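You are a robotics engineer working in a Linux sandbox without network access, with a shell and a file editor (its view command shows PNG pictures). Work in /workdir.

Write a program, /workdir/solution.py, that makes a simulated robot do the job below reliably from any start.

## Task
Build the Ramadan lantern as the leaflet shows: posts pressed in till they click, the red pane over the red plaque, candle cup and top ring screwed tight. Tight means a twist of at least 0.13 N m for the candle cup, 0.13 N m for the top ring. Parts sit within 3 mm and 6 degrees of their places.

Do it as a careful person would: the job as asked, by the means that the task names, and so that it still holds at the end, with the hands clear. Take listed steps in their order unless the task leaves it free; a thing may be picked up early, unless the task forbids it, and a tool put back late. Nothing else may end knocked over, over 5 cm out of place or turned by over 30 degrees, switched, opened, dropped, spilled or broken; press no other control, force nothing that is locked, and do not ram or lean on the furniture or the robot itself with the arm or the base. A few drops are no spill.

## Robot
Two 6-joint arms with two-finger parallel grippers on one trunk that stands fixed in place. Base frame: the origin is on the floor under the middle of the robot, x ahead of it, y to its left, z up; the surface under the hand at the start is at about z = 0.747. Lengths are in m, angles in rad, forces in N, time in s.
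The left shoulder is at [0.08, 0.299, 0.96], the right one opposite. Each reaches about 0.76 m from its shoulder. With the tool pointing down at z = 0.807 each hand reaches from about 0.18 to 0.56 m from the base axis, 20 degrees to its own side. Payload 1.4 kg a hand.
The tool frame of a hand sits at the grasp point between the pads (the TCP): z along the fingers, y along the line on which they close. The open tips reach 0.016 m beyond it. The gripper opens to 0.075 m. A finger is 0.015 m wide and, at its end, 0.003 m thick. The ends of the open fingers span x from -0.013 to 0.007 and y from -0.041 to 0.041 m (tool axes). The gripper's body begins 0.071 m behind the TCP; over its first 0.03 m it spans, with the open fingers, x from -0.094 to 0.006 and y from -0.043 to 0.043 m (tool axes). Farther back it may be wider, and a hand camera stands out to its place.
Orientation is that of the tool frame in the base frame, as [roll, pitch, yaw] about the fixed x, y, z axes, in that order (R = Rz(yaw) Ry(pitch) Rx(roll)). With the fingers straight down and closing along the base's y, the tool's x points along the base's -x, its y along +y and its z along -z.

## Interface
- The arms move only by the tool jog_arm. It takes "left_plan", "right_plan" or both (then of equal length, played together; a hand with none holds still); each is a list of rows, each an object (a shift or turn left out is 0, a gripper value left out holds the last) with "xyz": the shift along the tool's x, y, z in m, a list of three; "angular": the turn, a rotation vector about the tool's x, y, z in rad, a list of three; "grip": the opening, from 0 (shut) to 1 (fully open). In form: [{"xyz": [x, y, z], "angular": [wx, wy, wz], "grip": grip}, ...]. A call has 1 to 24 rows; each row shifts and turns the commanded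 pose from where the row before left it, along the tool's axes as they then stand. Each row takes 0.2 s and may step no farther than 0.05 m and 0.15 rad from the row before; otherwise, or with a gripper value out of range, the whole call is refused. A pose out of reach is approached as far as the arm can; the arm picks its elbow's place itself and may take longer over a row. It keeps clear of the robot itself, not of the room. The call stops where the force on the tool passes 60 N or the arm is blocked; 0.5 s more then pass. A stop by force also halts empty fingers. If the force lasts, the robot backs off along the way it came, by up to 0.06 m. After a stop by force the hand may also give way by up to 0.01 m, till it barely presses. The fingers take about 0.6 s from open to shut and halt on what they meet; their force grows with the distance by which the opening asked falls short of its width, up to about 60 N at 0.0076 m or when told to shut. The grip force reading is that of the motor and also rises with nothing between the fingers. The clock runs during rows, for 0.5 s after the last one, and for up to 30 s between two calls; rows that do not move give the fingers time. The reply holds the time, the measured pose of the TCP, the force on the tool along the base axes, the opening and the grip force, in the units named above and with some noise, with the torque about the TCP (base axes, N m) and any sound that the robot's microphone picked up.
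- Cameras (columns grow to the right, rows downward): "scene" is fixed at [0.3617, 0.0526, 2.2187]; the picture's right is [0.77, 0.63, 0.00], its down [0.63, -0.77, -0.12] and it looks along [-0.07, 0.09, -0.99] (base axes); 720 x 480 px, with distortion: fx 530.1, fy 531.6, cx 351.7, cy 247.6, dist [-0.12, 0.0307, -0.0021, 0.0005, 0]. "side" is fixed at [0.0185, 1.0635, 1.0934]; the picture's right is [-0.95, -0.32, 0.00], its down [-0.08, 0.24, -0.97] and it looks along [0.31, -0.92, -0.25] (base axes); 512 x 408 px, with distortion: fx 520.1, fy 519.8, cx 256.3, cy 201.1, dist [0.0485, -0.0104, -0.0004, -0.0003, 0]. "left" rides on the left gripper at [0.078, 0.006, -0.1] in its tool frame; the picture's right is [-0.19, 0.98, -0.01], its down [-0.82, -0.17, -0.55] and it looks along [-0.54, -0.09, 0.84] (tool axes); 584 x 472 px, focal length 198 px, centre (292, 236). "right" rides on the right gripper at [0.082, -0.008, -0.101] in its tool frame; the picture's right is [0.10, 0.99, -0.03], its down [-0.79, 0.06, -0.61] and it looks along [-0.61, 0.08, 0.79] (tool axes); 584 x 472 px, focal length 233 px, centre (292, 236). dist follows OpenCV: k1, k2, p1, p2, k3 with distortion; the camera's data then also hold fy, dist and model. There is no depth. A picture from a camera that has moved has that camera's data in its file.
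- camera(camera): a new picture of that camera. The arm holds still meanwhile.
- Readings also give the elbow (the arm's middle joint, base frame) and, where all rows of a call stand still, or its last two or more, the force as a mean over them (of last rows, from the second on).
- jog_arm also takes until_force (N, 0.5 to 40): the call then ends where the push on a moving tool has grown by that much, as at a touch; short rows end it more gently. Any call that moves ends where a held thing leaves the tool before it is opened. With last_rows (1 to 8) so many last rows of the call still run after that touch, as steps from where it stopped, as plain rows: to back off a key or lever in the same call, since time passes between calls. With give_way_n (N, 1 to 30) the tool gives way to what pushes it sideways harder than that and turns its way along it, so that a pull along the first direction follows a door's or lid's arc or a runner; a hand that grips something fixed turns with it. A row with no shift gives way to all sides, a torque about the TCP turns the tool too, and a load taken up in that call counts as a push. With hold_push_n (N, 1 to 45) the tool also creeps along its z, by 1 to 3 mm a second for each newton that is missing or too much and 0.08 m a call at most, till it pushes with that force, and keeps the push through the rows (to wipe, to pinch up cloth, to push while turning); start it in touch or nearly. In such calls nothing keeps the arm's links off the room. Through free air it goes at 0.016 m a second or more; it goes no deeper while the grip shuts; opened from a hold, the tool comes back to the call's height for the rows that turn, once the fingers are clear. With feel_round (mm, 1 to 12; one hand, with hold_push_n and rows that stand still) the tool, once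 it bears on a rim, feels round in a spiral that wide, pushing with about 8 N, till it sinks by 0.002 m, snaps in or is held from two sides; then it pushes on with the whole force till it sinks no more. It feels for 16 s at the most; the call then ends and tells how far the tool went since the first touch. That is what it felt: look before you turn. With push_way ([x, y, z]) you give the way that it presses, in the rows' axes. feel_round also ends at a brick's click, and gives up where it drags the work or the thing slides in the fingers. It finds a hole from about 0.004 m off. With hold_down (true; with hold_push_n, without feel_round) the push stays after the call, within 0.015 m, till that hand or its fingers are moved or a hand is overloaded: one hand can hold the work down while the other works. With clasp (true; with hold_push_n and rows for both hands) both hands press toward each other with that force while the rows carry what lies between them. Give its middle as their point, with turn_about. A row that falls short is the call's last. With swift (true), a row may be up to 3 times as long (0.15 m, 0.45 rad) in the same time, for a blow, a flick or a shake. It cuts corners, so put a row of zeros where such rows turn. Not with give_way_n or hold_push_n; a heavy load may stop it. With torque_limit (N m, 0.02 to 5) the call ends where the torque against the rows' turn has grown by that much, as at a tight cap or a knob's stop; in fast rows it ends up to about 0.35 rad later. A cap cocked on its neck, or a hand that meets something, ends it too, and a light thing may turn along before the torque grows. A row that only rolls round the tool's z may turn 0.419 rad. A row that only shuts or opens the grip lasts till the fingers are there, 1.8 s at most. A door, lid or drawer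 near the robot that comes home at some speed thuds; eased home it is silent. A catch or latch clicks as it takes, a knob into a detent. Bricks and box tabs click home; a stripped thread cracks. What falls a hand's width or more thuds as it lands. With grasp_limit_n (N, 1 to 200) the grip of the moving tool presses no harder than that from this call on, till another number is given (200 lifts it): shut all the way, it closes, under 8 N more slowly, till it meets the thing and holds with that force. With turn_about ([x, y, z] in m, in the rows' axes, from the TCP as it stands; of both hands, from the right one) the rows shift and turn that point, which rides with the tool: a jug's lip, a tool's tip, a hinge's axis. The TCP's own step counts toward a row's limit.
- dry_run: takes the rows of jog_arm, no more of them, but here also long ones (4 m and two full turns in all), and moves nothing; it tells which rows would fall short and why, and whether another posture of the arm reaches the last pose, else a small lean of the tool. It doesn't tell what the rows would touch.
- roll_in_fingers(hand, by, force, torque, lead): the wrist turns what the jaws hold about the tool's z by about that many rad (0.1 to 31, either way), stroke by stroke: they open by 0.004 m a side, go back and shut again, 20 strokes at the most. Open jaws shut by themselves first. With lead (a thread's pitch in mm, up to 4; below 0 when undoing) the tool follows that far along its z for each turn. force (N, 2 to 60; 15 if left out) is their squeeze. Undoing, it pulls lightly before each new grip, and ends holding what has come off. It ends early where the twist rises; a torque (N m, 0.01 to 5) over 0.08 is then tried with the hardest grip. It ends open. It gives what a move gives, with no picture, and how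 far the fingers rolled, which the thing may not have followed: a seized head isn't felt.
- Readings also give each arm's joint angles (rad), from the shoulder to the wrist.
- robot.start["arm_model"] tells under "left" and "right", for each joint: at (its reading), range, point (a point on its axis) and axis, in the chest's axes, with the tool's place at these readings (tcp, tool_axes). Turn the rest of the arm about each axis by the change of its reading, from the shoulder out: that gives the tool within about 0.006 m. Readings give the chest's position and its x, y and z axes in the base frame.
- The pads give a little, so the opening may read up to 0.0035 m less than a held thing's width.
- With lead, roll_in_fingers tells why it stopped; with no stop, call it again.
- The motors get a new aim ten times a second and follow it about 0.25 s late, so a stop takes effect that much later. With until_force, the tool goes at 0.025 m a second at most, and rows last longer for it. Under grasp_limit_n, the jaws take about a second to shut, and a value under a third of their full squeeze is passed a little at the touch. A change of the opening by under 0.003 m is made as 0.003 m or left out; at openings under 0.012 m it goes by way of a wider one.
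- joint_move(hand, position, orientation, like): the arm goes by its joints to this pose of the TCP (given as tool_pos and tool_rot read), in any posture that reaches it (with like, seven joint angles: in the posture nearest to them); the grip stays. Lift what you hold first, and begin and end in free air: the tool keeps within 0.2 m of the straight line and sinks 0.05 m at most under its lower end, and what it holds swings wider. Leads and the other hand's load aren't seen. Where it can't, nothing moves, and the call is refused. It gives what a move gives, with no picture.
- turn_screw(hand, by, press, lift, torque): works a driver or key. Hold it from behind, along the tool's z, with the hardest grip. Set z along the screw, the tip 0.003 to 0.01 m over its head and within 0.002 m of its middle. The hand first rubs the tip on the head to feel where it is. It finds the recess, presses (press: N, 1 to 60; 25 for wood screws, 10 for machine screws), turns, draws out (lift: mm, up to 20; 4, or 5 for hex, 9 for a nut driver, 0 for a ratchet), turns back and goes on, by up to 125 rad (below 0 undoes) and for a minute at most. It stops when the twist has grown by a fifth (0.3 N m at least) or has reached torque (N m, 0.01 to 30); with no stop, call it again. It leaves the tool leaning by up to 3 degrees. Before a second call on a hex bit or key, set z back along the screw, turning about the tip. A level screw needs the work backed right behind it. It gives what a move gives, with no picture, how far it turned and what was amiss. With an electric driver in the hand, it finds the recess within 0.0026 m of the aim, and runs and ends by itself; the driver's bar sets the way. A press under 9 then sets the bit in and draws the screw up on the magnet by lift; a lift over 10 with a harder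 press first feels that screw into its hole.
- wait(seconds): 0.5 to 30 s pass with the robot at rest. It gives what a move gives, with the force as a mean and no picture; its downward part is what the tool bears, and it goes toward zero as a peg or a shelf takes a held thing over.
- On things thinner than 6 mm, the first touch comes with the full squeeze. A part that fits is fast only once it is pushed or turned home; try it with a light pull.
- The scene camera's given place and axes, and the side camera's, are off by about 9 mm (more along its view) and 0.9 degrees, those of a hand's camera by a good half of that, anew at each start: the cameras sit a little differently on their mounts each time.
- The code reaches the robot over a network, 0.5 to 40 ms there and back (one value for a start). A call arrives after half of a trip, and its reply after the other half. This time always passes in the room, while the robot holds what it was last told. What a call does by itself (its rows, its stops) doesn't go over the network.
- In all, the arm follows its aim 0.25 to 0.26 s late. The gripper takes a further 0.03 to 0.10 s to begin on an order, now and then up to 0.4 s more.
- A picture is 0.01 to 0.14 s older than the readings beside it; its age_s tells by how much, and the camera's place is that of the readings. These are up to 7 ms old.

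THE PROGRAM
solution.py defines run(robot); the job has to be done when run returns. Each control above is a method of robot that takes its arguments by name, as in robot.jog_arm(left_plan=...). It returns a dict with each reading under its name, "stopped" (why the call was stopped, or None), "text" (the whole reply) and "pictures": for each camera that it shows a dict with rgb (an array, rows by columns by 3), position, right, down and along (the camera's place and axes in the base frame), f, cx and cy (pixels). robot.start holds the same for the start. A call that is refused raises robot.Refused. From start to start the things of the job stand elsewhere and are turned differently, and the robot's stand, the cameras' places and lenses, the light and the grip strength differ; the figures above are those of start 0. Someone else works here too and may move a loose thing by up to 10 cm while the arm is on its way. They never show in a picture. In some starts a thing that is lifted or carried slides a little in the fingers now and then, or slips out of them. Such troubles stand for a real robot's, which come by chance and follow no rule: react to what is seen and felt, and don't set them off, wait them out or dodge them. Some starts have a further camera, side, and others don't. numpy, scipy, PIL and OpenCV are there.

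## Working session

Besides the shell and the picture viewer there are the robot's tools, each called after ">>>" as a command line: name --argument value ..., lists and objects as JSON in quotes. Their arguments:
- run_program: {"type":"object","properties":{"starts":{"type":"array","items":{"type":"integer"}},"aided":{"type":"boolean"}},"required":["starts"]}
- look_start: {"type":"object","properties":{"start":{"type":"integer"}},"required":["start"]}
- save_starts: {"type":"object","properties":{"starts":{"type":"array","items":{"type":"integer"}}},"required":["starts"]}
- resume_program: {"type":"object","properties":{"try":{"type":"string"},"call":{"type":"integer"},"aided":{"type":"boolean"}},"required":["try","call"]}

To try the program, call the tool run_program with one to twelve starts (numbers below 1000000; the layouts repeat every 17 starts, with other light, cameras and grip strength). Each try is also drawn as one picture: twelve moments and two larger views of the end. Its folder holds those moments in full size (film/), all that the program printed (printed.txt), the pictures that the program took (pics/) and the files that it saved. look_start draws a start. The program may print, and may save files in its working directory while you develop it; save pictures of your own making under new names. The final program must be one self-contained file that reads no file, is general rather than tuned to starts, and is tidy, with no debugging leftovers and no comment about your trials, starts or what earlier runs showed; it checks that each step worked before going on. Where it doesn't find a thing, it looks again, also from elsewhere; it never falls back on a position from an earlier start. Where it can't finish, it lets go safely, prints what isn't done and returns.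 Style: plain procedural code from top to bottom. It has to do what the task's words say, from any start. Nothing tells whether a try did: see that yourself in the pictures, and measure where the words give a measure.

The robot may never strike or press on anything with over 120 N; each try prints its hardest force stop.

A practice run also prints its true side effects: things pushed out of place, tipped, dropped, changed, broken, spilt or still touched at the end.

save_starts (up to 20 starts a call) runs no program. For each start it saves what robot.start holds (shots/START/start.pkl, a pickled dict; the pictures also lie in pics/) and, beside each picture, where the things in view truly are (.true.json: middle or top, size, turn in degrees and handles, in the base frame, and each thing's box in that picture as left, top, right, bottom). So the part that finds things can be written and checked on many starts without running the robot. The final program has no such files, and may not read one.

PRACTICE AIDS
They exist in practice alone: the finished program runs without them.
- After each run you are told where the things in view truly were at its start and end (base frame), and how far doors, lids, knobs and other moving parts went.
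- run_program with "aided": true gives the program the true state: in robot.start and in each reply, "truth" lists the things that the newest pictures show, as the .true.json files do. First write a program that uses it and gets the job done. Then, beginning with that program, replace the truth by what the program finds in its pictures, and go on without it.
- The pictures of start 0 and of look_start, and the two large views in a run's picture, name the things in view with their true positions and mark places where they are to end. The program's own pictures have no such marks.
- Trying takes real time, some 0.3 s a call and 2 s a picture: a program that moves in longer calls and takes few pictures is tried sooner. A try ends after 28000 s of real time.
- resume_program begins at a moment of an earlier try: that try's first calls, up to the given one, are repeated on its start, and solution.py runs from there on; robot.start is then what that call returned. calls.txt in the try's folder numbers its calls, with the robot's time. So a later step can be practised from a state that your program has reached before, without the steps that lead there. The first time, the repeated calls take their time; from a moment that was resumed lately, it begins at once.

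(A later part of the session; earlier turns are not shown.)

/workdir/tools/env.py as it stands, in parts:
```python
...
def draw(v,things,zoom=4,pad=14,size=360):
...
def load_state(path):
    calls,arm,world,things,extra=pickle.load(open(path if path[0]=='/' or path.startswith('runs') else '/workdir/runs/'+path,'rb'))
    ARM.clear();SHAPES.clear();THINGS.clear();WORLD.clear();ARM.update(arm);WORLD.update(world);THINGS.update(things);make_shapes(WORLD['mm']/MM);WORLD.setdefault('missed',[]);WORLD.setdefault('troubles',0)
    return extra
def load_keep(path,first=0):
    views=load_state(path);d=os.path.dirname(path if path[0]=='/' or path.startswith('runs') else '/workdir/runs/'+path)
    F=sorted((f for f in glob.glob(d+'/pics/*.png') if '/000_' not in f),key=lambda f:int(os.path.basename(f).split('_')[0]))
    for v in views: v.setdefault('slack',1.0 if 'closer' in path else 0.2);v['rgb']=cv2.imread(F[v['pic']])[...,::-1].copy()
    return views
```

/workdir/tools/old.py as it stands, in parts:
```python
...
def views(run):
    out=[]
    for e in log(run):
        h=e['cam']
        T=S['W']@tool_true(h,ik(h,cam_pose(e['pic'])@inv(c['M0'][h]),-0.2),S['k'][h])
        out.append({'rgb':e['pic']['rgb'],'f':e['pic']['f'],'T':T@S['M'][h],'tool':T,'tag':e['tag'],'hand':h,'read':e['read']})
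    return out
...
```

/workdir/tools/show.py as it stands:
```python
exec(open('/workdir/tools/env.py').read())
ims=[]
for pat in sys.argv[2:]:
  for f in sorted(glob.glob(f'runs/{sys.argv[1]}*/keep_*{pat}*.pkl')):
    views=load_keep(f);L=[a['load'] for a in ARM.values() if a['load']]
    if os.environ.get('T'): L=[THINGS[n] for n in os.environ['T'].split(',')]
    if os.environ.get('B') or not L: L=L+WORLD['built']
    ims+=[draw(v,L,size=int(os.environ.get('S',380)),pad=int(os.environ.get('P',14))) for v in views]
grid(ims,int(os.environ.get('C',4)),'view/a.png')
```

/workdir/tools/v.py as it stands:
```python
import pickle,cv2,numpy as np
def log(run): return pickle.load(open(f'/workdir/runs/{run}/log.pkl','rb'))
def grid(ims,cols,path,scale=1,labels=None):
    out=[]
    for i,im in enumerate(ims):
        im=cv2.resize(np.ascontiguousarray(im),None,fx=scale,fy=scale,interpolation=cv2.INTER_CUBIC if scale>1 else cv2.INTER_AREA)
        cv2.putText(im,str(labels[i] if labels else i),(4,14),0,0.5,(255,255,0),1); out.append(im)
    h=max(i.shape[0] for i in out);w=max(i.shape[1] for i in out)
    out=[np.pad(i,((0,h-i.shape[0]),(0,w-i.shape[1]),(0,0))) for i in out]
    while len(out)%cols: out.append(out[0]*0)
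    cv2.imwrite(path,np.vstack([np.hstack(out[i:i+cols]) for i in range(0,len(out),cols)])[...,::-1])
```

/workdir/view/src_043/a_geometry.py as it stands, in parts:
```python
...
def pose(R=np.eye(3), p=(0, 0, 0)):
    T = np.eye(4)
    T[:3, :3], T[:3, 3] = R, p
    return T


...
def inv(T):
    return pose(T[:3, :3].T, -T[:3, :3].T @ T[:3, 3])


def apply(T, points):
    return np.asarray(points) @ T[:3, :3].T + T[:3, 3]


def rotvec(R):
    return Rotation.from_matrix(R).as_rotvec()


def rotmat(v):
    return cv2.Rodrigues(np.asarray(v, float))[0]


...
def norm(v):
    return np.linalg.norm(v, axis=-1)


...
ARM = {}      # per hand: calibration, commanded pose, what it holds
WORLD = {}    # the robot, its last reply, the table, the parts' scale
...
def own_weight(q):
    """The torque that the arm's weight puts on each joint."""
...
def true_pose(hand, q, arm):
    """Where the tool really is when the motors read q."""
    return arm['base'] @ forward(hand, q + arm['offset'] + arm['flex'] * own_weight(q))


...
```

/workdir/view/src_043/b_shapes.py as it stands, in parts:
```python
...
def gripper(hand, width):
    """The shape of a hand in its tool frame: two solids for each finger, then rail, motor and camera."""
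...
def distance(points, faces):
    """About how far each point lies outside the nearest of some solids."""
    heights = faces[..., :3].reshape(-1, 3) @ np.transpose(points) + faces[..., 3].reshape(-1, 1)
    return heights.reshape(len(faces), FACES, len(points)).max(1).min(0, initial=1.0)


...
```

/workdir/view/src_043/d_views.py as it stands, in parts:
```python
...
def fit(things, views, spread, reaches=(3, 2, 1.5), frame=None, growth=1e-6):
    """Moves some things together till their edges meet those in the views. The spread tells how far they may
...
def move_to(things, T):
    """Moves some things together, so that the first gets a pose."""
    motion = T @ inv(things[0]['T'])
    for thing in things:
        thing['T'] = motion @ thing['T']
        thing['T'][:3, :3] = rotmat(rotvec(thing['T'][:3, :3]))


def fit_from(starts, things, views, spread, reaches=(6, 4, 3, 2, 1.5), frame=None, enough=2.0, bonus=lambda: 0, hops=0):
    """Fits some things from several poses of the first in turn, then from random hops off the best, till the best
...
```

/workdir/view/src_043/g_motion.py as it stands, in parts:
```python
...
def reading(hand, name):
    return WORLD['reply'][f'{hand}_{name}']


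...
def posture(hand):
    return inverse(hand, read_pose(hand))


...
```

View /workdir/view/a.png

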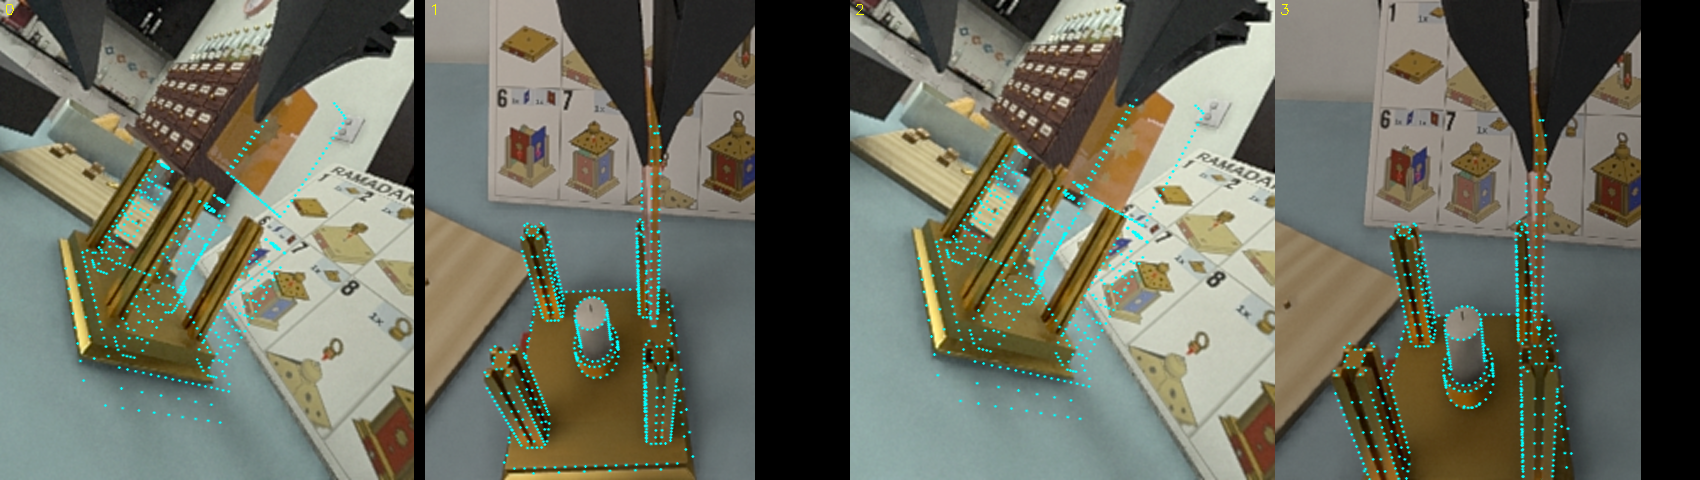

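```bash
cd /workdir && cat > tools/w15.py <<'EOF'
exec(open('/workdir/tools/env.py').read())
for f in ['0624_measure','0698_measure']:
    v=load_state(f'runs/043_start140/keep_{f}.pkl')[0]
    print(v['q'],reading('right','joint angles'),reading('right','force'),reading('right','wrist_torque'),own_weight(v['q']), ARM['right']['aim'])
    print(ARM['right']['amend'][:3,3]*1000)
print(np.degrees(ARM['right']['offset']),ARM['right']['flex']*100)
load_state('runs/043_start140/state_trouble864.pkl'); print(posture('left'),reading('left','joint angles'))
load_state('runs/043_start140/keep_0852_measure.pkl'); print(posture('left'),reading('left','joint angles'))
EOF
python3 tools/w15.py; for d in runs/04[023]_start*; do grep -H "lantern" $d/log.txt | grep "^runs.*#" | awk '$5<0.5 && $2=="lantern"{print $1,$3,$5}' | sed 's/runs.//;s/log.txt//' | tr '\n' ' '; done
```

```text
[ 0.82  1.14  0.61  0.64  0.85 -1.03] [0.824, 1.141, 0.0, 0.609, 0.644, 0.724, -1.033] [7.1, 6.6, -0.7] [-0.09, 0.05, -0.02] [ 0.   12.5   5.56  0.86 -0.32  0.  ] [ 0.82  1.14  0.61  0.64  0.85 -1.04]
[ 2.36  1.89 -1.75]
[ 0.94  1.03  1.27 -0.33  0.57 -1.33] [0.941, 1.03, 0.0, 1.271, -0.328, 1.0, -1.33] [-3.4, -3.8, 1.7] [-0.06, 0.03, -0.03] [ 0.   11.97  5.42  1.27 -0.12 -0.  ] [ 0.94  1.03  1.27 -0.33  0.57 -1.33]
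[ 0.74 -0.86 -1.82]
[-0.34 -0.66 -0.19 -5.3   1.49 -0.36] [0.   0.11 0.13 0.52 1.44 0.  ]
[ 1.54 -0.7   1.28  1.26 -0.48  0.16] [-1.531, -0.7, 0.0, 1.283, 1.258, 1.101, -0.157]
[-0.01  0.4   2.39 -1.2  -1.28  0.58] [0.005, 0.398, 0.0, 2.389, -1.197, 0.295, -0.581]
040_start106/:#567 right 0.323 040_start106/:#624 right 0.317 042_start120/:#468 left 0.41 042_start120/:#472 left 0.407 042_start120/:#478 left 0.456 042_start120/:#486 left 0.385 042_start120/:#490 left 0.44 042_start120/:#496 left 0.459 043_start128/:#898 left 0.299 043_start139/:#817 left 0.484 043_start140/:#624 right 0.349 043_start140/:#629 right 0.356 043_start140/:#639 right 0.341 043_start140/:#642 right 0.366 
```

```bash
cd /workdir && cat > tools/w16.py <<'EOF'
exec(open('/workdir/tools/env.py').read())
ims=[]
for f,k in [('043_start140/keep_0624_measure',0),('040_start106/keep_0567_nolantern',0),('040_start106/keep_0624_nolantern',0),('042_start120/keep_0468_measure',0),('043_start128/keep_0898_nolantern',None),('043_start139/keep_0817_measure',0)]:
  try: views=load_keep('runs/'+f+'.pkl')
  except Exception as e: print(f,e); continue
  for v in views if k is None else [views[k]]:
    built=WORLD['built']; P=built[0]['T'].copy(); h=v['hand']
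    starts=[v['T']@pose(rotmat([a,b,0]))@inv(v['T'])@P for a in np.arange(-0.12,0.121,0.024) for b in np.arange(-0.12,0.121,0.024)]
    s=fit_from(starts,built,[v],(6,6,6,3,3,3),(8,6,4,3,2,2)); s=fit(built,[v],(6,6,6,3,3,3))[0]
    C=P@inv(built[0]['T'])@v['T']; D=inv(v['T']@inv(ARM[h]['mount']))@C@inv(ARM[h]['mount'])
    gap=distance(apply(true_pose(h,v['q'],ARM[h]),gripper(h,v['width'])['skin']),v['hands']).min()
    print(f,h,round(s,2),'lantern shift',(built[0]['T']-P)[:3,3]*1000,'tool err',D[:3,3]*1000,np.degrees(rotvec(D[:3,:3])),'q',v['q'],'gap',round(gap*1000),'dist',round(norm(v['T'][:3,3]-P[:3,3]),2))
    ims.append(draw(v,built,pad=150,size=400)); move_to(built,P)
grid(ims,4,'view/a.png')
EOF
python3 tools/w16.py
```

```text
043_start140/keep_0624_measure right 0.7 lantern shift [-22.49   6.46   5.15] tool err [12.31 -4.43 -7.13] [2.77 1.34 1.7 ] q [ 0.82  1.14  0.61  0.64  0.85 -1.03] gap 43 dist 0.33
040_start106/keep_0567_nolantern left 0.74 lantern shift [-0.07  0.02  0.03] tool err [0.06 0.11 0.09] [ 0.07 -0.03 -0.01] q [ 0.92  0.22  2.28  0.45 -0.53 -0.33] gap 39 dist 0.24
040_start106/keep_0624_nolantern left 0.77 lantern shift [-0.06  0.01 -0.03] tool err [-0.02  0.01  0.08] [0.05 0.   0.01] q [ 0.8   0.41  1.93  0.94 -0.05 -0.49] gap 43 dist 0.25
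042_start120/keep_0468_measure right 0.52 lantern shift [-0.26 -2.41  0.05] tool err [5.64 7.92 7.23] [ 2.22 -1.91  0.4 ] q [ 0.75 -0.27  2.38  0.64  0.12 -1.56] gap 44 dist 0.38
043_start128/keep_0898_nolantern left 0.44 lantern shift [16.74 -1.03 -1.98] tool err [10.23 -6.55 -8.12] [ 1.37 -2.94 -1.5 ] q [-0.04 -0.37  2.28  0.58 -0.02  1.88] gap 386 dist 0.34
043_start128/keep_0898_nolantern left 0.65 lantern shift [ 7.11 14.09  5.21] tool err [ 7.85 -3.49 -3.63] [ 0.48  1.67 -1.42] q [ 0.56 -0.86  2.63  0.34 -0.03  0.01] gap 479 dist 0.29
043_start128/keep_0898_nolantern left 0.89 lantern shift [ 6.52 13.85 -0.94] tool err [  1.8    1.6  -11.79] [ 1.88 -0.8  -0.57] q [-0.65  0.6   2.21  0.99  1.27 -0.37] gap 368 dist 0.27
043_start139/keep_0817_measure [Errno 2] No such file or directory: 'runs/043_start139/keep_0817_measure.pkl'
```

View /workdir/view/a.png

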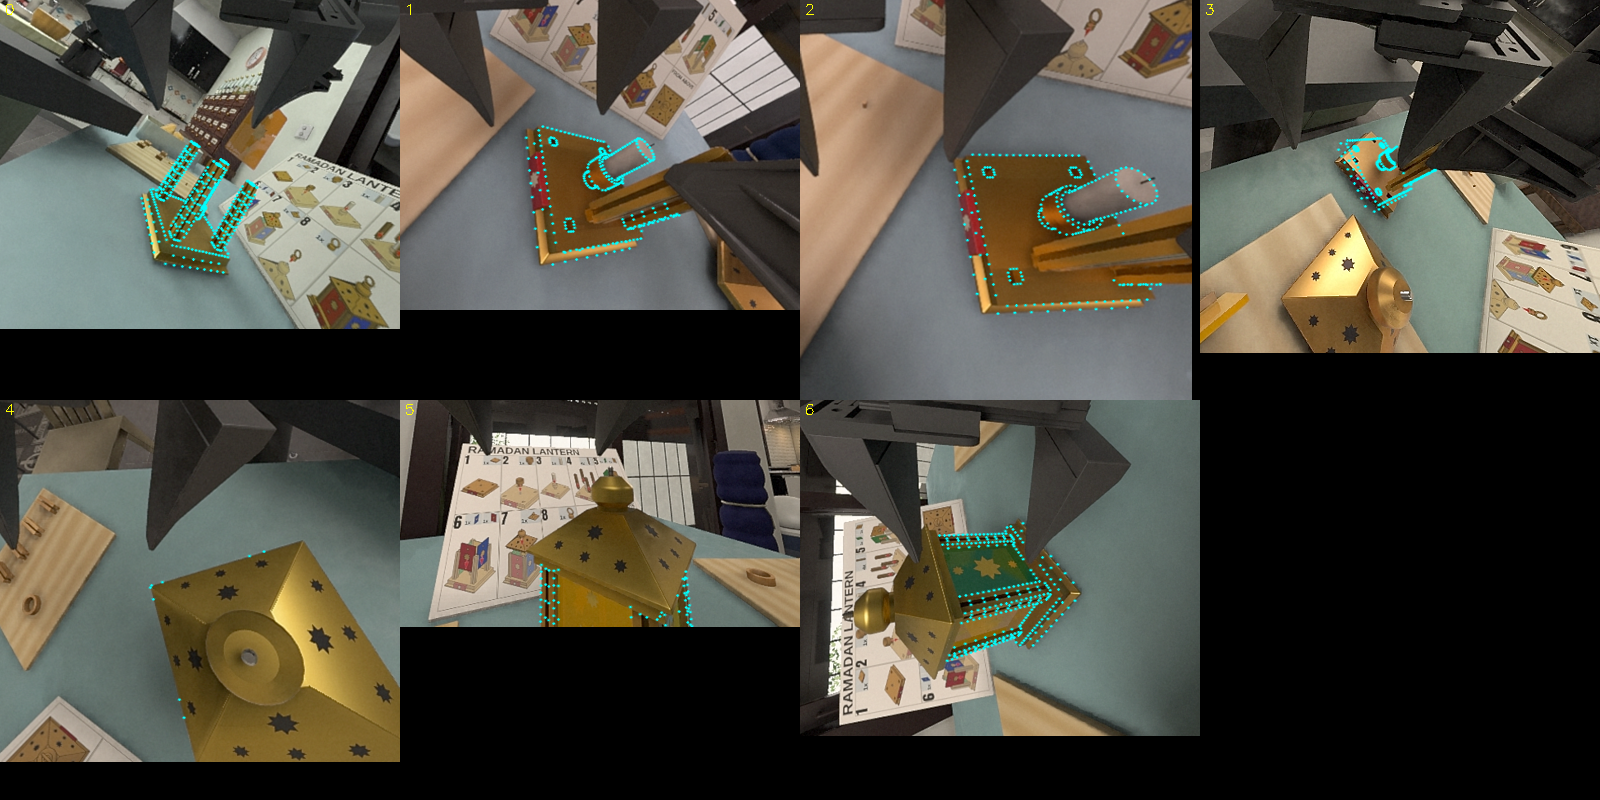

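```bash
cd /workdir && B=1 S=480 C=4 P=40 python3 tools/show.py 042_start120 0468_measure 0490_measure
```

```text
(no output)
```

View /workdir/view/a.png

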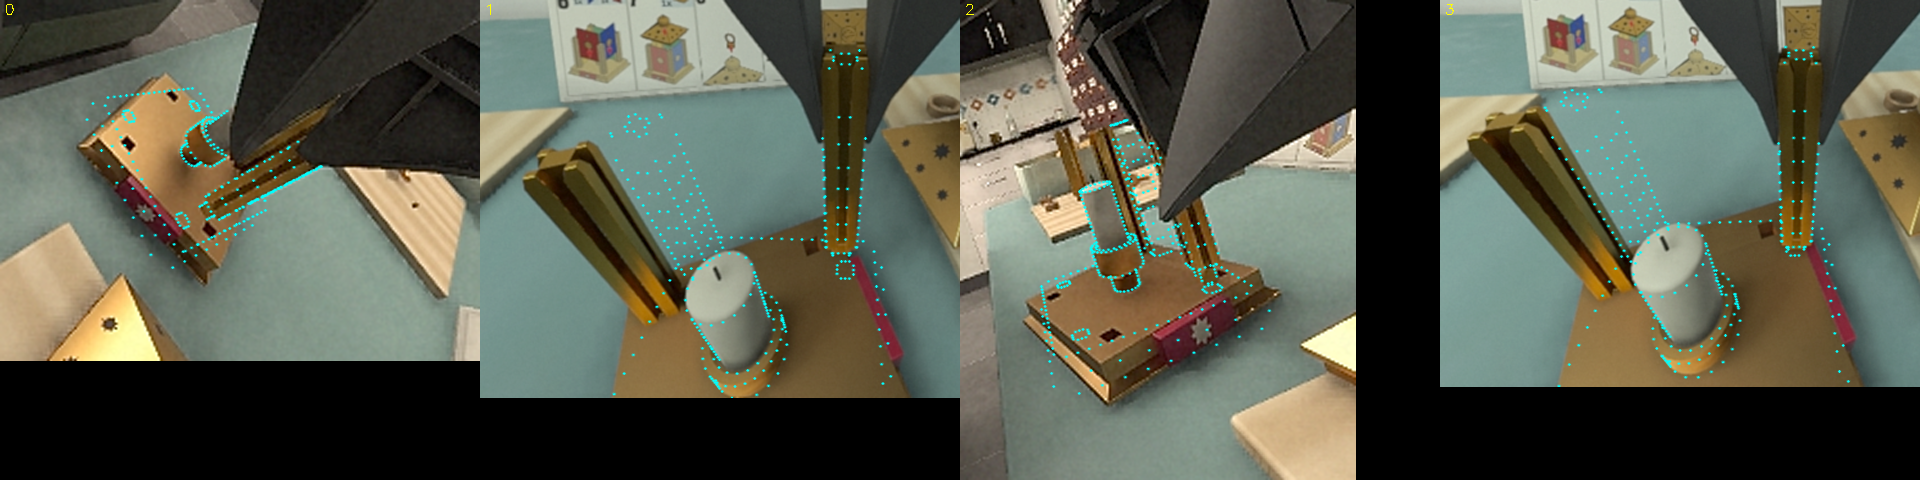

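```bash
cd /workdir && ls src && wc -l src/* && cat src/d_views.py
```

```text
a_geometry.py
b_shapes.py
c_calibration.py
d_views.py
e_finding.py
f_planning.py
g_motion.py
h_steps.py
   188 src/a_geometry.py
   185 src/b_shapes.py
   121 src/c_calibration.py
   165 src/d_views.py
   434 src/e_finding.py
   388 src/f_planning.py
   207 src/g_motion.py
   605 src/h_steps.py
  2293 total


# ---------------------------------------------------------------- views

def project(view, points):
    Y = (np.asarray(points) - view['T'][:3, 3]) @ view['T'][:3, :3]
    return Y[..., :2] / np.maximum(Y[..., 2:], 1e-4) * view['f'] + CENTRE


def rays(view, pixels):
    return unit(np.c_[(pixels - CENTRE) / view['f'], np.ones(len(pixels))] @ view['T'][:3, :3].T)


def sample(picture, pixels, way=cv2.INTER_CUBIC):
    return cv2.remap(picture, np.clip(pixels, -9, 999).astype(np.float32), None, way)


def place_views(views):
    for view in views:
        arm = ARM[view['hand']]
        view['T'] = true_pose(view['hand'], view['q'], arm) @ arm['mount']
        view['hands'] = arm_solids(OTHER[view['hand']], *view['other'])


def beside_gripper(view, margin):
    """A mask of the pixels that the camera's own hand leaves free."""
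    mask = np.ones(SIZE[::-1], np.uint8)
    lens = {'T': ARM[view['hand']]['mount'], 'f': view['f']}
    for corners in gripper(view['hand'], view['width'])['solids'][:7]:
        hull = cv2.convexHull(project(lens, np.maximum(corners, [-1, -1, -0.13])).round().astype(np.int32))
        cv2.fillConvexPoly(mask, hull, 0)
        cv2.polylines(mask, [hull], True, 0, 2 * margin)
    return mask


def in_frame(pixels, margin):
    return np.all((pixels > margin) & (pixels < SIZE - 1 - margin), axis=-1)


def in_the_way(view, others):
    """The solids that may hide something in a view: both hands, the furniture and the other things."""
    hand = placed(gripper(view['hand'], view['width'])['faces'], view['T'] @ inv(ARM[view['hand']]['mount']))
    return np.vstack([np.vstack([hand[:7], view['hands']]) - [0, 0, 0, 1.5 * MM],
                      WORLD['furniture'] + [0, 0, 0, 4 * MM], solids_of(others)])


def share_seen(view, points, others):
    seen = in_frame(project(view, points), 6)
    return (seen & ~hidden(points, view['T'][:3, 3], in_the_way(view, others))).mean() if seen.any() else 0.0


def skin(thing):
    return apply(thing['T'], SHAPES[thing['kind']]['skin'])


def middle(thing):
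    own = SHAPES[thing['kind']]['skin']
    return apply(thing['T'], (own.min(0) + own.max(0)) / 2)


def all_but(*things):
    return [thing for thing in THINGS.values() if not any(thing is other for other in things)]


def best_views(thing, views, count):
    points, others = skin(thing)[::4], all_but(thing)
    worth = np.array([share_seen(view, points, others) / norm(view['T'][:3, 3] - middle(thing)) for view in views])
    return [views[i] for i in np.argsort(-worth)[:count] if worth[i] > 0.25 * worth.max()]


# ---------------------------------------------------------------- fitting shapes to edges

UNITS = np.repeat([MM, np.pi / 180], 3)


def edges_near(view, things, reach, blockers):
    """Looks across each visible mark for an edge: the marks' places, their offsets in pixels, the edges'
    strength, and how the offsets change with the marks' places and with a shift of the picture.
    Very near marks are measured in coarser pixels."""
    eye, marks = view['T'][:3, 3], []
    for thing in things:
        own = outline(thing['kind'], apply(inv(thing['T']), eye))
        marks.append(np.c_[apply(thing['T'], own[:, :3]), own[:, 3:] @ thing['T'][:3, :3].T])
    marks = np.vstack(marks)
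    marks = marks[in_frame(project(view, marks[:, :3]), reach + 3) & ~hidden(marks[:, :3], eye, solids_of(things))]
    marks = marks[~hidden(marks[:, :3], eye, blockers)]
    if len(marks) < 4:
        return None
    points, pixels = marks[:, :3], project(view, marks[:, :3])
    along = unit(project(view, points + 1e-4 * marks[:, 3:]) - pixels)
    across, steps = along[:, ::-1] * [-1, 1], np.arange(-reach - 1, reach + 1.01, 0.5)
    depth = ((points - eye) @ view['T'][:3, 2])[:, None]
    zoom = np.maximum(1, 0.11 / depth)
    cuts = pixels[:, None] + steps[:, None] * (zoom * across)[:, None]
    light = np.array([sample(view['rgb'], cuts + k * (zoom * along)[:, None]) + 4.0 for k in (-1, 0, 1)]) ** 2.2
    rows = 7.3 * light / light.mean((0, 2), keepdims=True) ** 0.773
    profile = rows.mean(0)
    slope = norm(profile[:, 2:] - profile[:, :-2])
    clean = slope[:, 1:-1] - norm(rows[2] - rows[0])[:, 2:-2] / 2
    peak = (slope[:, 1:-1] >= slope[:, :-2]) & (slope[:, 1:-1] > slope[:, 2:])
    i, k = np.arange(len(points)), (peak * np.clip(clean, 0, 25) * np.exp(-0.7 * (steps[2:-2] / reach) ** 2)).argmax(1)
    a, b, c = slope[i, k], slope[i, k + 1], slope[i, k + 2]
    offset = steps[k + 2] + 0.25 * np.clip((a - c) / np.minimum(a - 2 * b + c, -1e-6), -1, 1)
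    by_place = np.c_[across * view['f'], -(across * (pixels - CENTRE)).sum(1)] @ view['T'][:3, :3].T
    return points, offset, peak[i, k] * np.clip((clean[i, k] - 2.5) / 8, 0, 1), by_place / depth / zoom, across / zoom


def fit(things, views, spread, reaches=(3, 2, 1.5), frame=None, growth=1e-6):
    """Moves some things together till their edges meet those in the views. The spread tells how far they may
    shift (mm) and turn (degrees) along the frame's axes. Returns the share of their edges that was met, and
    how much larger than their shapes they seem."""
    frame = pose(p=middle(things[0])) if frame is None else frame
    spread = np.r_[spread * UNITS, growth, [v['slack'] for v in views for _ in 'xy']]
    views, blockers = [dict(view) for view in views], [in_the_way(view, all_but(*things)) for view in views]
    moved, size = np.zeros(len(spread)), len(spread)
    for reach in reaches:
        J, offsets, weights = [np.zeros((0, size))], [], []
        for n, view in enumerate(views):
            seen = edges_near(view, things, reach, blockers[n])
            if seen:
                points, offset, strength, by_place, across = seen
                arm, by_place = apply(inv(frame), points), by_place @ frame[:3, :3]
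                J.append(np.zeros((len(points), size)))
                J[-1][:, :7] = np.c_[by_place, np.cross(arm, by_place), (arm * by_place).sum(1)]
                J[-1][:, 7 + 2 * n:9 + 2 * n] = across
                offsets.extend(offset)
                weights.extend(strength)
        J, offsets, weights, step = np.vstack(J), np.array(offsets), np.array(weights), np.zeros(size)
        for scale in reach * np.array([1, 0.6, 0.4, 0.3, 0.3]):
            trust = weights / (1 + ((offsets - J @ step) / (1.5 * scale)) ** 2) ** 2 / 0.6 ** 2
            step = np.linalg.solve((J.T * trust) @ J + np.diag(spread ** -2.0),
                                   J.T @ (trust * offsets) - moved / spread ** 2)
        moved += step * (np.arange(size) != 6)
        for view, (x, y) in zip(views, step[7:].reshape(-1, 2)):
            view['T'] = view['T'] @ pose(rotmat([y / view['f'], -x / view['f'], 0]))
        for thing in things:
            thing['T'] = frame @ nudge(step) @ inv(frame) @ thing['T']
        frame = frame @ shift(*step[:3])
    return (weights * (np.abs(offsets - J @ step) < 0.7)).sum() / (len(weights) + 10), step[6]


def move_to(things, T):
    """Moves some things together, so that the first gets a pose."""
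    motion = T @ inv(things[0]['T'])
    for thing in things:
        thing['T'] = motion @ thing['T']
        thing['T'][:3, :3] = rotmat(rotvec(thing['T'][:3, :3]))


def fit_from(starts, things, views, spread, reaches=(6, 4, 3, 2, 1.5), frame=None, enough=2.0, bonus=lambda: 0, hops=0):
    """Fits some things from several poses of the first in turn, then from random hops off the best, till the best
    fit, with its bonus, is good enough, and keeps that."""
    best, rng = (-np.inf, None), np.random.default_rng(WORLD['troubles'])
    for tries in range(len(starts) + hops):
        move_to(things, starts[tries] if tries < len(starts) else best[1])
        if tries >= len(starts):
            pivot = pose(p=middle(things[0])) if frame is None else frame
            move_to(things, pivot @ nudge(rng.normal(0, spread) * UNITS * rng.uniform(0.3, 1.2)) @ inv(pivot) @ best[1])
        score = fit(things, views, spread, reaches, frame)[0] + bonus()
        best = max(best, (score, things[0]['T']), key=lambda pair: pair[0])
        if best[0] > enough - 0.012 * min(tries, 10):
            break
    move_to(things, best[1])
    WORLD['fits'] = tries  # DEV
    return best[0]
```

```bash
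cd /workdir && cat src/h_steps.py | head -420
```

```text
# ---------------------------------------------------------------- looking closer

# How a part or the lantern may have been shifted and turned on the table, and a load in the jaws.
PART_ASIDE = [(0, 0, 0), *circle(0.005, 0, 6), *circle(0.01, 0, 12), *circle(0.016, 0, 16)]
LANTERN_ASIDE = [(aside, 0) for aside in [*circle(0.006, 0, 5), 0.004 * UP, -0.004 * UP]]
LANTERN_ASIDE += [((0, 0, 0), -0.13 * k) for k in range(-1, 6)]
LANTERN_ASIDE += product(circle(0.013, 0, 8), (0, 0.15, -0.15, -0.3))
LOAD_ASIDE = ([pose(ry(0.045 * k)) for k in range(-9, 10)], [shift(0, 0, 0.003 * k) for k in range(-8, 6)],
              [shift(0.003 * k, 0, 0) for k in range(-4, 5)],
              [shift(0.0025 * k, 0, 0) @ pose(ry(0.04 * k)) for k in range(-4, 5)])
SEEN = 0.45   # the share of a thing's edges that has to be met


def look_around(hand, points, others, count, known=(), steep=0, floor=0.0):
    """Views of some points from sides as unlike each other, and some known ones, as the hand can find over a floor."""
    options, views, known = viewpoints(hand, points, others, solids_now(OTHER[hand]), floor), [], list(known)
    if reading(hand, 'width') < 0.07:
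        set_jaws(hand, OPEN)
    while options and len(views) < count:
        options.sort(key=lambda option: option[0] * abs(option[2][2]) ** steep
                     * min([1.5] + [norm(np.cross(option[2], way) * [1, 1, 3]) for way in known]))
        _, q, way = options.pop()
        if way_to(hand, q, 0 if views else 20):
            travel(hand, q, 2)
            views.append({**look(hand), 'slack': 1.0})
            known.append(way)
    require(views, f'the {hand} hand finds no place to look from')
    return views


def look_at(points, others, count, floor=0.0, steep=0):
    """Views of some points from the nearer of the empty hands."""
    _, hand = min((norm(points.mean(0) - foot(hand)), hand) for hand in HANDS if not ARM[hand]['load'])
    park(OTHER[hand])
    return look_around(hand, points, others, count, steep=steep, floor=floor)


def loose_parts():
    held = [arm['load'] for arm in ARM.values()]
    return [thing for thing in all_but(*WORLD['built'], *held) if thing['name'] in PARTS]


def fit_nearby(thing, views, asides, turn):
    """Fits a part that may have been shifted a little; returns how well its edges and its colour bear it out."""
    before = thing['T']
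    return fit_from([shift(*aside) @ before for aside in asides], [thing], views, (3, 3, 1, 0.3, 0.3, turn), (4, 3, 2),
                    bonus=lambda: contrast(thing, views) - 6 * norm((thing['T'] - before)[:3, 3]))


def look_closer(thing):
    """Fits a part to close views; tells whether it is about where it was thought to be. Notes which of its
    neighbours have gone."""
    views = look_at(skin(thing)[::3], all_but(thing), 3, skin(thing)[:, 2].max())
    before = thing['T']  # DEV
    fit_nearby(thing, views, PART_ASIDE, 6)
    for _ in range(2):
        score = settle(thing, views, hops=20)
    note('closer', thing['name'], score, (thing['T'] - before)[:3, 3] * 1000, np.degrees(rotvec((thing['T'] @ inv(before))[:3, :3])))  # DEV
    keep('closer' + thing['name'], views)  # DEV
    for other in loose_parts():
        plain = [view for view in views if share_seen(view, skin(other)[::3], all_but(other)) > 0.8]
        if other is not thing and plain and norm(middle(other) - middle(thing)) < 0.2:
            other['gone'] = fit([other], plain, (2, 2, 1, 0.3, 0.3, 2), (4, 3, 2))[0] < 0.3
            note('   gone', other['name'], level=1 if other['gone'] else 9)  # DEV
    if thing['T'][2, 2] < 0.7:
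        refit_blocks(middle(thing), views)
    thing['gone'] = doubtful(thing['name'], score)
    return not thing['gone']


def locate(name):
    """Looks for a part where it was last seen, round that place, then all over the bench."""
    spots, views = list(apply(bench()[0], [(x, 0.25, 0) for x in (0.7, 0.45, 0.95, 0.2)])), []
    if name in THINGS:
        last = np.r_[middle(THINGS[name])[:2], WORLD['table']]
        spots = sorted([last, *spots], key=lambda spot: norm(spot - last))
        if look_closer(THINGS[name]):
            return THINGS[name]
    for spot in spots:
        views += look_at(spot + circle(0.14, 0.02), [], 6, WORLD['table'] + 0.135, steep=2)
        keep('search' + name, views)  # DEV
        if not find_parts([name], views, patch_around(spot, 0.21), fallen=True) and look_closer(THINGS[name]):
            return THINGS[name]
    require(False, f'the {name} is not to be seen')


def on_table(T):
    return pose(rz(bearing(T[:, 0])), [*T[:2, 3], WORLD['table']])


def find_lantern():
    """Finds the lantern anew, from over it, when it has been moved."""
    built, before = WORLD['built'], THINGS['plinth']['T']
    top = max(skin(thing)[:, 2].max() for thing in built)
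    views = look_at(before[:3, 3] + circle(0.14, 0.02), [], 6, top, steep=1)
    keep('lantern', views)  # DEV
    move_to(built, raised(before, -1))
    patch = patch_around(before[:3, 3], 0.21)
    places = places_by_body('plinth', [np.eye(3)], patch, colour_volume(views, 'brass', patch, LAYERS) ** 3)
    starts = [on_table(T) @ pose(rz(k * QUARTER)) for T in [before, *places] for k in range(4)]
    score = fit_from(starts, built, views[:3], (6, 6, 2, 0.3, 0.3, 15), (8, 6, 4, 3, 2),
                     bonus=lambda: 0.04 * (built[0]['T'][:3, 0] @ before[:3, 0] - 1))
    note('found lantern', score, (built[0]['T'] - before)[:3, 3] * 1000)  # DEV
    built[0]['gone'] = score < SEEN or not (turn_to_plaque(views) or built[0]['T'][:3, 0] @ before[:3, 0] > 0.9)
    if built[0]['gone']:
        move_to(built, before)
    require(not built[0]['gone'], 'the lantern or its plaque is not to be seen')


def register(views):
    """Fits the lantern to each view in turn, and moves the earlier views along with it."""
    plinth, built, first, scores = THINGS['plinth'], WORLD['built'], THINGS['plinth']['T'], []
    for n, view in enumerate(views):
        before, top = plinth['T'], middle(built[-1])
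        starts = [before] + [on_table(before) @ pose(rz(turn), aside) for aside, turn in LANTERN_ASIDE]
        scores.append(fit_from(starts, built, [view], (4, 4, 2, 0.4, 0.4, 3), enough=0.74,
                               bonus=lambda: np.interp(norm(middle(built[-1]) - top), [0.003, 0.013], [0, -0.15])))
        note('   lantern', view['hand'], WORLD['fits'], scores[n], (plinth['T'] - before)[:3, 3] * 1000, np.degrees(rotvec((plinth['T'] @ inv(before))[:3, :3])), level=2)  # DEV
        if scores[n] < SEEN:
            move_to(built, before)
            keep('nolantern', views)  # DEV
        for earlier in views[:n]:
            earlier['T'] = plinth['T'] @ inv(before) @ earlier['T']
        for hand in {earlier['hand'] for earlier in views[:n]} - {view['hand']}:
            ARM[hand]['amend'] = plinth['T'] @ inv(before) @ ARM[hand]['amend']
    plinth['gone'] = np.mean(scores) < SEEN
    if plinth['gone']:
        move_to(built, first)
    require(not plinth['gone'], 'the lantern is not where it was')
    return views


def pads_on(thing, T):
    """The frame between the pads of a tool, with its z along what they hold."""
    across = unit(np.cross(T[:3, 1], thing['T'][:3, 2]))
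    return pose(np.column_stack([across, T[:3, 1], np.cross(across, T[:3, 1])]), apply(T, PAD * UP))


def squared_up(thing, pads):
    """A long part's pose in the pads' frame, set flat and midway between them."""
    T = inv(pads) @ thing['T']
    turn = bearing(T[:, 0])
    return pose(rz(turn - wrap(turn, QUARTER)), T[:3, 3] * [1, 0, 1]) if thing['kind'] in LONG else T


def measure_load(hand, views, anew):
    """Measures how the load lies in the hand. Tries it nearer to the hand's camera and farther off, and, when
    measuring anew, each way in which it can move between the pads."""
    thing, T = ARM[hand]['load'], tool(hand)
    kind, outside = thing['kind'], skin(thing)
    before = thing['T']  # DEV
    spread = (2, 0.2, 2, 0.2, 3, 0.3) if kind in LONG else (2, 1.5, 2, 1.2, 3, 10)

    def moved():
        return norm(skin(thing) - outside).mean()

    def bonus():
        loose = distance([pads[:3, 3]], solids_of([thing]))[0] > 0.006
        return contrast(thing, views) / 2 * (kind != 'candle') - np.interp(moved(), [0.002, 0.006], [0, 0.04]) - loose

    pads = pads_on(thing, T)
    sight = unit(apply(inv(pads), thing['T'][:3, 3]) - apply(inv(pads) @ T, ARM[hand]['mount'][:3, 3]))
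    for n, moves in enumerate([[shift(*0.003 * k * sight) for k in range(-2, 3)], *LOAD_ASIDE * 3 * anew]):
        pads = pads_on(thing, T)
        if n <= len(LOAD_ASIDE) or moved() > 0.003:
            starts = [pads @ move @ squared_up(thing, pads) for move in moves]
            score = fit_from(starts, [thing], views, spread, (3.5, 2, 1.5), pads, bonus=bonus)
    slid = inv(before) @ thing['T']  # DEV
    note('   held', int(anew), score, slid[:3, 3] * 1000, np.degrees(rotvec(slid[:3, :3])), level=2)  # DEV
    keep('measure', views)  # DEV
    require(score > 0.35, f"the {thing['name']} can't be made out in the hand")
    thing['hold'] = inv(T) @ thing['T']
    require(moved() < 0.012, f"the {thing['name']} has slid in the jaws")


def measure(hand, anew=False):
    """Measures with both cameras where the lantern stands and how the load lies in the hand."""
    measure_load(hand, register([look(OTHER[hand]), look(hand)]), anew)


def on_plinth(seats):
    return [THINGS['plinth']['T'] @ seat for seat in seats]


def misfit(thing, seat):
    """Where a part's foot is, seen from its seat."""
    return (inv(THINGS['plinth']['T'] @ seat) @ thing['T'])[:3, 3]


# ---------------------------------------------------------------- taking and passing

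def rise(hand, height, way=UP):
    """Draws the tool away in a straight line, as far as the arm allows."""
    T = ARM[hand]['goal']
    while height > 0 and joints_for(hand, shift(*0.005 * way) @ T, 0.01) is not None:
        T, height = shift(*0.005 * way) @ T, height - 0.005
    if T is not ARM[hand]['goal']:
        glide(hand, T)


def way_out(hand, T, thing, way):
    """How far the open jaws have to go from a pose to be clear of a part."""
    jaws, own, back = apply(T, gripper(hand, 0)['skin']), solids_of([thing]), APPROACH
    while (distance(jaws + back * way, own).min() < 0.017
           and joints_for(hand, shift(*(back + 0.005) * way) @ T) is not None):
        back += 0.005
    return back


def close_on(thing, option, way):
    """Comes to a part against a way, looks at it once more unless the other hand holds it, and grips it."""
    hand, T = option['hand'], thing['T'] @ option['at']
    set_jaws(hand, option['opening'])
    back = way_out(hand, T, thing, way)
    WORLD['missed'].append(T)
    travel(hand, joints_for(hand, shift(*back * way) @ T, 0.01), 2)
    if not holder():
        views = [look(hand)]
        before = thing['T']  # DEV
        score = fit_nearby(thing, views, PART_ASIDE[:7], 1)
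        note('pregrasp', score, contrast(thing, views), (thing['T'] - before)[:3, 3] * 1000)  # DEV
        keep('pregrasp', views)  # DEV
        require(score > 0.66 - 0.1 * len(WORLD['missed']), f"the {thing['name']} is no longer there")
        T = thing['T'] @ option['at']
    home_in(hand, shift(*(back - 0.007) * way) @ T, 1.5 * MM)
    home_in(hand, shift(*0.005 * way) @ T, 0.8 * MM)
    glide(hand, T, 0.003)
    set_jaws(hand, 0, 30 if thing['kind'] == 'candle' else 200)
    brief(hand, 'gripped', option['width'])  # DEV
    width, aside = reading(hand, 'width'), (inv(tool(hand)) @ T)[:3, 3] * [1, 0, 1]
    require(width > 0.001 and abs(width + 0.0008 - option['width']) < 0.004, f"the {thing['name']} isn't in the jaws")
    WORLD['missed'].clear()
    thing.update(hold=shift(*aside) @ option['hold'], width=width, fast=False, taken=WORLD['troubles'])
    ARM[OTHER[hand]]['load'], ARM[hand]['load'] = None, thing


def let_go(hand, thing, way=UP):
    """Opens the jaws, wide where they have to pass the ring's loop, and draws them off a part."""
    ARM[hand]['load'] = None
    wide = thing['kind'] == 'ring' and thing['T'][2, 2] > 0.7
    set_jaws(hand, STROKE_OPENING if wide else reading(hand, 'width') + 0.012)
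    rise(hand, way_out(hand, tool(hand), thing, way), way)


def hand_over(giver, option, T):
    """Holds the load out at a pose, where the other hand looks at it and takes it."""
    thing, taker = ARM[giver]['load'], option['hand']
    note('handover', giver, apply(option['at'], PAD * UP) * 1000, option['at'][:3, 2])  # DEV
    park(taker)
    travel(giver, joints_for(giver, T), 2)
    measure_load(giver, look_around(taker, skin(thing)[::3], all_but(thing), 3), anew=True)
    close_on(thing, option, -(thing['T'] @ option['at'])[:3, 2])
    let_go(giver, thing, -tool(giver)[:3, 2])
    park(giver)


def put_down(hand, T):
    """Lets go of the load with the tool at a pose."""
    note('putdown', T[:3, 3], T[:3, 2])  # DEV
    park(OTHER[hand])
    travel(hand, joints_for(hand, raised(T, APPROACH)))
    home_in(hand, raised(T, 0.006), MM)
    glide(hand, T, 0.002, still=1)
    let_go(hand, ARM[hand]['load'])


def holder():
    """The hand that holds a part, or None."""
    return next((hand for hand in HANDS if ARM[hand]['load']), None)


def regrip(seats):
    """Passes the load to the other hand, or sets it down another way round, if it can't be put in as it is held.
    Tells whether it did."""
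    hand = holder()
    thing = ARM[hand]['load']
    cost = place_option(thing['kind'], hand, thing['hold'], seats, obstacles(all_but(thing)))[0]
    if cost < HAND_OVER:
        return False
    meeting = hand_over_option(thing, hand, seats, cost == np.inf) if thing['kind'] in LONG else None
    if meeting:
        hand_over(hand, *meeting)
        return True
    better, T = (np.inf, None) if thing['kind'] == 'pane' else resting_option(thing, hand, seats)
    if better < cost:
        put_down(hand, T)
    return better < cost


# ---------------------------------------------------------------- placing

def bring(hand, seats):
    """Carries the load over the handiest of some seats, turned as suits the hand, and sets the other camera on it."""
    thing = ARM[hand]['load']
    park(OTHER[hand])
    cost, T = place_option(thing['kind'], hand, thing['hold'], seats, room_for(hand))
    require(cost < np.inf, f"the {thing['name']} can't be put in with this grip")
    travel(hand, joints_for(hand, raised(T @ inv(thing['hold']), DEPTH[thing['kind']] * WORLD['mm'] + 0.02)))
    points = apply(thing['T'], np.vstack([square(0.01, 0.01), square(0.01, -0.015), square(0.03, -0.01)]))
    own = unit(points.mean(0) - (tool(hand) @ ARM[hand]['mount'])[:3, 3])
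    look_around(OTHER[hand], points, all_but(thing), 1, [own])
    return inv(THINGS['plinth']['T']) @ T


def over(hand, seat, height):
    """The tool's pose that holds the load at a height over its seat."""
    return THINGS['plinth']['T'] @ raised(seat, height) @ inv(ARM[hand]['load']['hold'])


def start_in(hand, seat):
    """Sets the load into the mouth of its seat."""
    thing = ARM[hand]['load']
    mouth = DEPTH[thing['kind']] * WORLD['mm']
    measure(hand, anew=True)
    home_in(hand, over(hand, seat, mouth + 0.005), MM)
    for tries in range(6):
        measure(hand, anew=tries == 2)
        note('   at', misfit(thing, seat) * 1000 - [0, 0, mouth * 1000])  # DEV
        aside = shift(*rz(2.4 * tries)[:, 0] * 0.5 * MM * np.sqrt(tries)) @ seat
        home_in(hand, over(hand, aside, mouth + 0.002))
        glide(hand, over(hand, aside, mouth - 0.0055), MM, still=1)
        brief(hand, '   tap', misfit(thing, seat) * 1000 - [0, 0, mouth * 1000])  # DEV
        measure(hand)
        note('   seen', misfit(thing, seat) * 1000 - [0, 0, mouth * 1000])  # DEV
        if norm(misfit(thing, seat)[:2]) < min(0.003, mouth - 0.002 - misfit(thing, seat)[2]):
            return
        glide(hand, over(hand, seat, mouth + 0.004))
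    require(False, f"the {thing['name']} doesn't go in")


def push_home(hand, seat):
    """Lowers the load to the bottom of its seat; a post is pressed till it clicks."""
    thing = ARM[hand]['load']
    for height in misfit(thing, seat)[2] * np.array([0.92, 0.8, 0.55, 0.25, 0] if thing['kind'] == 'pane' else [0]):
        glide(hand, over(hand, seat, height), 0.003)
        brief(hand, '   down', misfit(thing, seat) * 1000)  # DEV
        require(misfit(thing, seat)[2] < height + 0.005, f"the {thing['name']} sticks")
    if thing['kind'] == 'post':
        for force in (6, 11, 17, 24, 32, 40, 48):
            if not thing['fast']:
                glide(hand, over(hand, seat, 0), force=force, still=1)
                brief(hand, '   press', force)  # DEV
        glide(hand, over(hand, seat, 0))
        require(thing['fast'], f"the {thing['name']} doesn't click")


def seen_in_seat(thing, seat, views):
    """Whether some views show a part in its seat. If so, and if it has clicked where it should, it counts as
    part of the lantern from now on."""
    before, nut = thing['T'], thing['kind'] in SCREWED
    register(views)
    starts = on_plinth([seat @ pose(rz(k * np.pi / 6), 0.004 * UP) for k in range(6)] if nut else [seat])
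    if thing['kind'] == 'pane':
        score = fit_from(starts, [thing], views, (0.1, 0.4, 3, 0.1, 0.1, 0.3), (4, 3, 2, 1.5))
    else:
        score = fit_from([before, *starts], [thing], views, (2, 2, 4, 1.5, 1.5, 6))
    score += max(contrast(thing, views), 0)
    off = inv(*on_plinth([seat])) @ thing['T']
    note('seated', thing['name'], score, off[:3, 3] * 1000, np.degrees(rotvec(off[:3, :3])))  # DEV
    keep('seated' + thing['name'], views)  # DEV
    sits = norm(off[:2, 3]) < 0.004 and off[2, 3] < (0.0075 if nut else 0.003) and off[2, 2] > np.cos(0.1)
    if score < 0.56 or not sits or thing['kind'] == 'post' and not thing['fast']:
        thing['T'] = before if score < 0.56 else thing['T']
        return False
    thing['T'] = THINGS['plinth']['T'] @ seat @ (pose(rz(bearing(off[:, 0])), off[2, 3] * UP) if nut else pose())
    WORLD['built'].append(thing)
    return True


def left_in_seat(thing, seats):
    """Looks from all sides whether a part that left the hand near one of some seats sits in it."""
    for seat, T in zip(seats, on_plinth(seats)):
        if 'hold' in thing and norm((T - thing['T'])[:2, 3]) < 0.025:
            return seen_in_seat(thing, seat, look_at(skin({**thing, 'T': T})[::3], all_but(thing), 3))
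    return False


def pick_up(name, seats):
    """Finds a part and takes it in the grasp that suits some seats best."""
    thing = locate(name)
    for other in loose_parts():
        if other.get('gone'):
            locate(other['name'])
    cost, option = transfer(thing['kind'], pick_options(thing), seats, obstacles(all_but(thing)))
    require(cost < np.inf, f'no hand can take the {name}')
    note('option', cost, option['hand'], np.degrees(np.arccos(-option['at'][2, 2])), apply(option['at'], PAD * UP) / WORLD['mm'])  # DEV
    hand = option['hand']
    park(OTHER[hand])
    close_on(thing, option, UP)
    glide(hand, raised(ARM[hand]['goal'], 0.025), 0.004)
    rise(hand, 0.1)


def put_on(name):
    """Takes a part and puts it into its seat. After three troubles with one grip it is taken anew."""
    seats = seats_for(name)
    if holder() and name not in PANE_COLOURS and (WORLD['troubles'] - THINGS[name]['taken']) % 4 == 3:
        leave(on_plinth(seats))
    if not holder() and name in THINGS and left_in_seat(THINGS[name], seats):
        return
    for _ in range(4):
        if not holder():
            pick_up(name, on_plinth(seats))
        if not regrip(on_plinth(seats)):
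            break
    hand, thing = holder(), THINGS[name]
    require(hand, f'no good grip on the {name} is found')
    seat = bring(hand, on_plinth(seats))
    checkpoint('over' + name, (hand, seat))  # DEV
    start_in(hand, seat)
    if name in SCREWED:
        thing['fast'] = True
        twist(hand, middle(thing), FIRST_TURN, 3)
        glide(hand, ARM[hand]['goal'])
    else:
        push_home(hand, seat)
    let_go(hand, thing)
    require(seen_in_seat(thing, seat, [look(OTHER[hand]), look(hand)]), f"the {name} doesn't seem to sit right")
```

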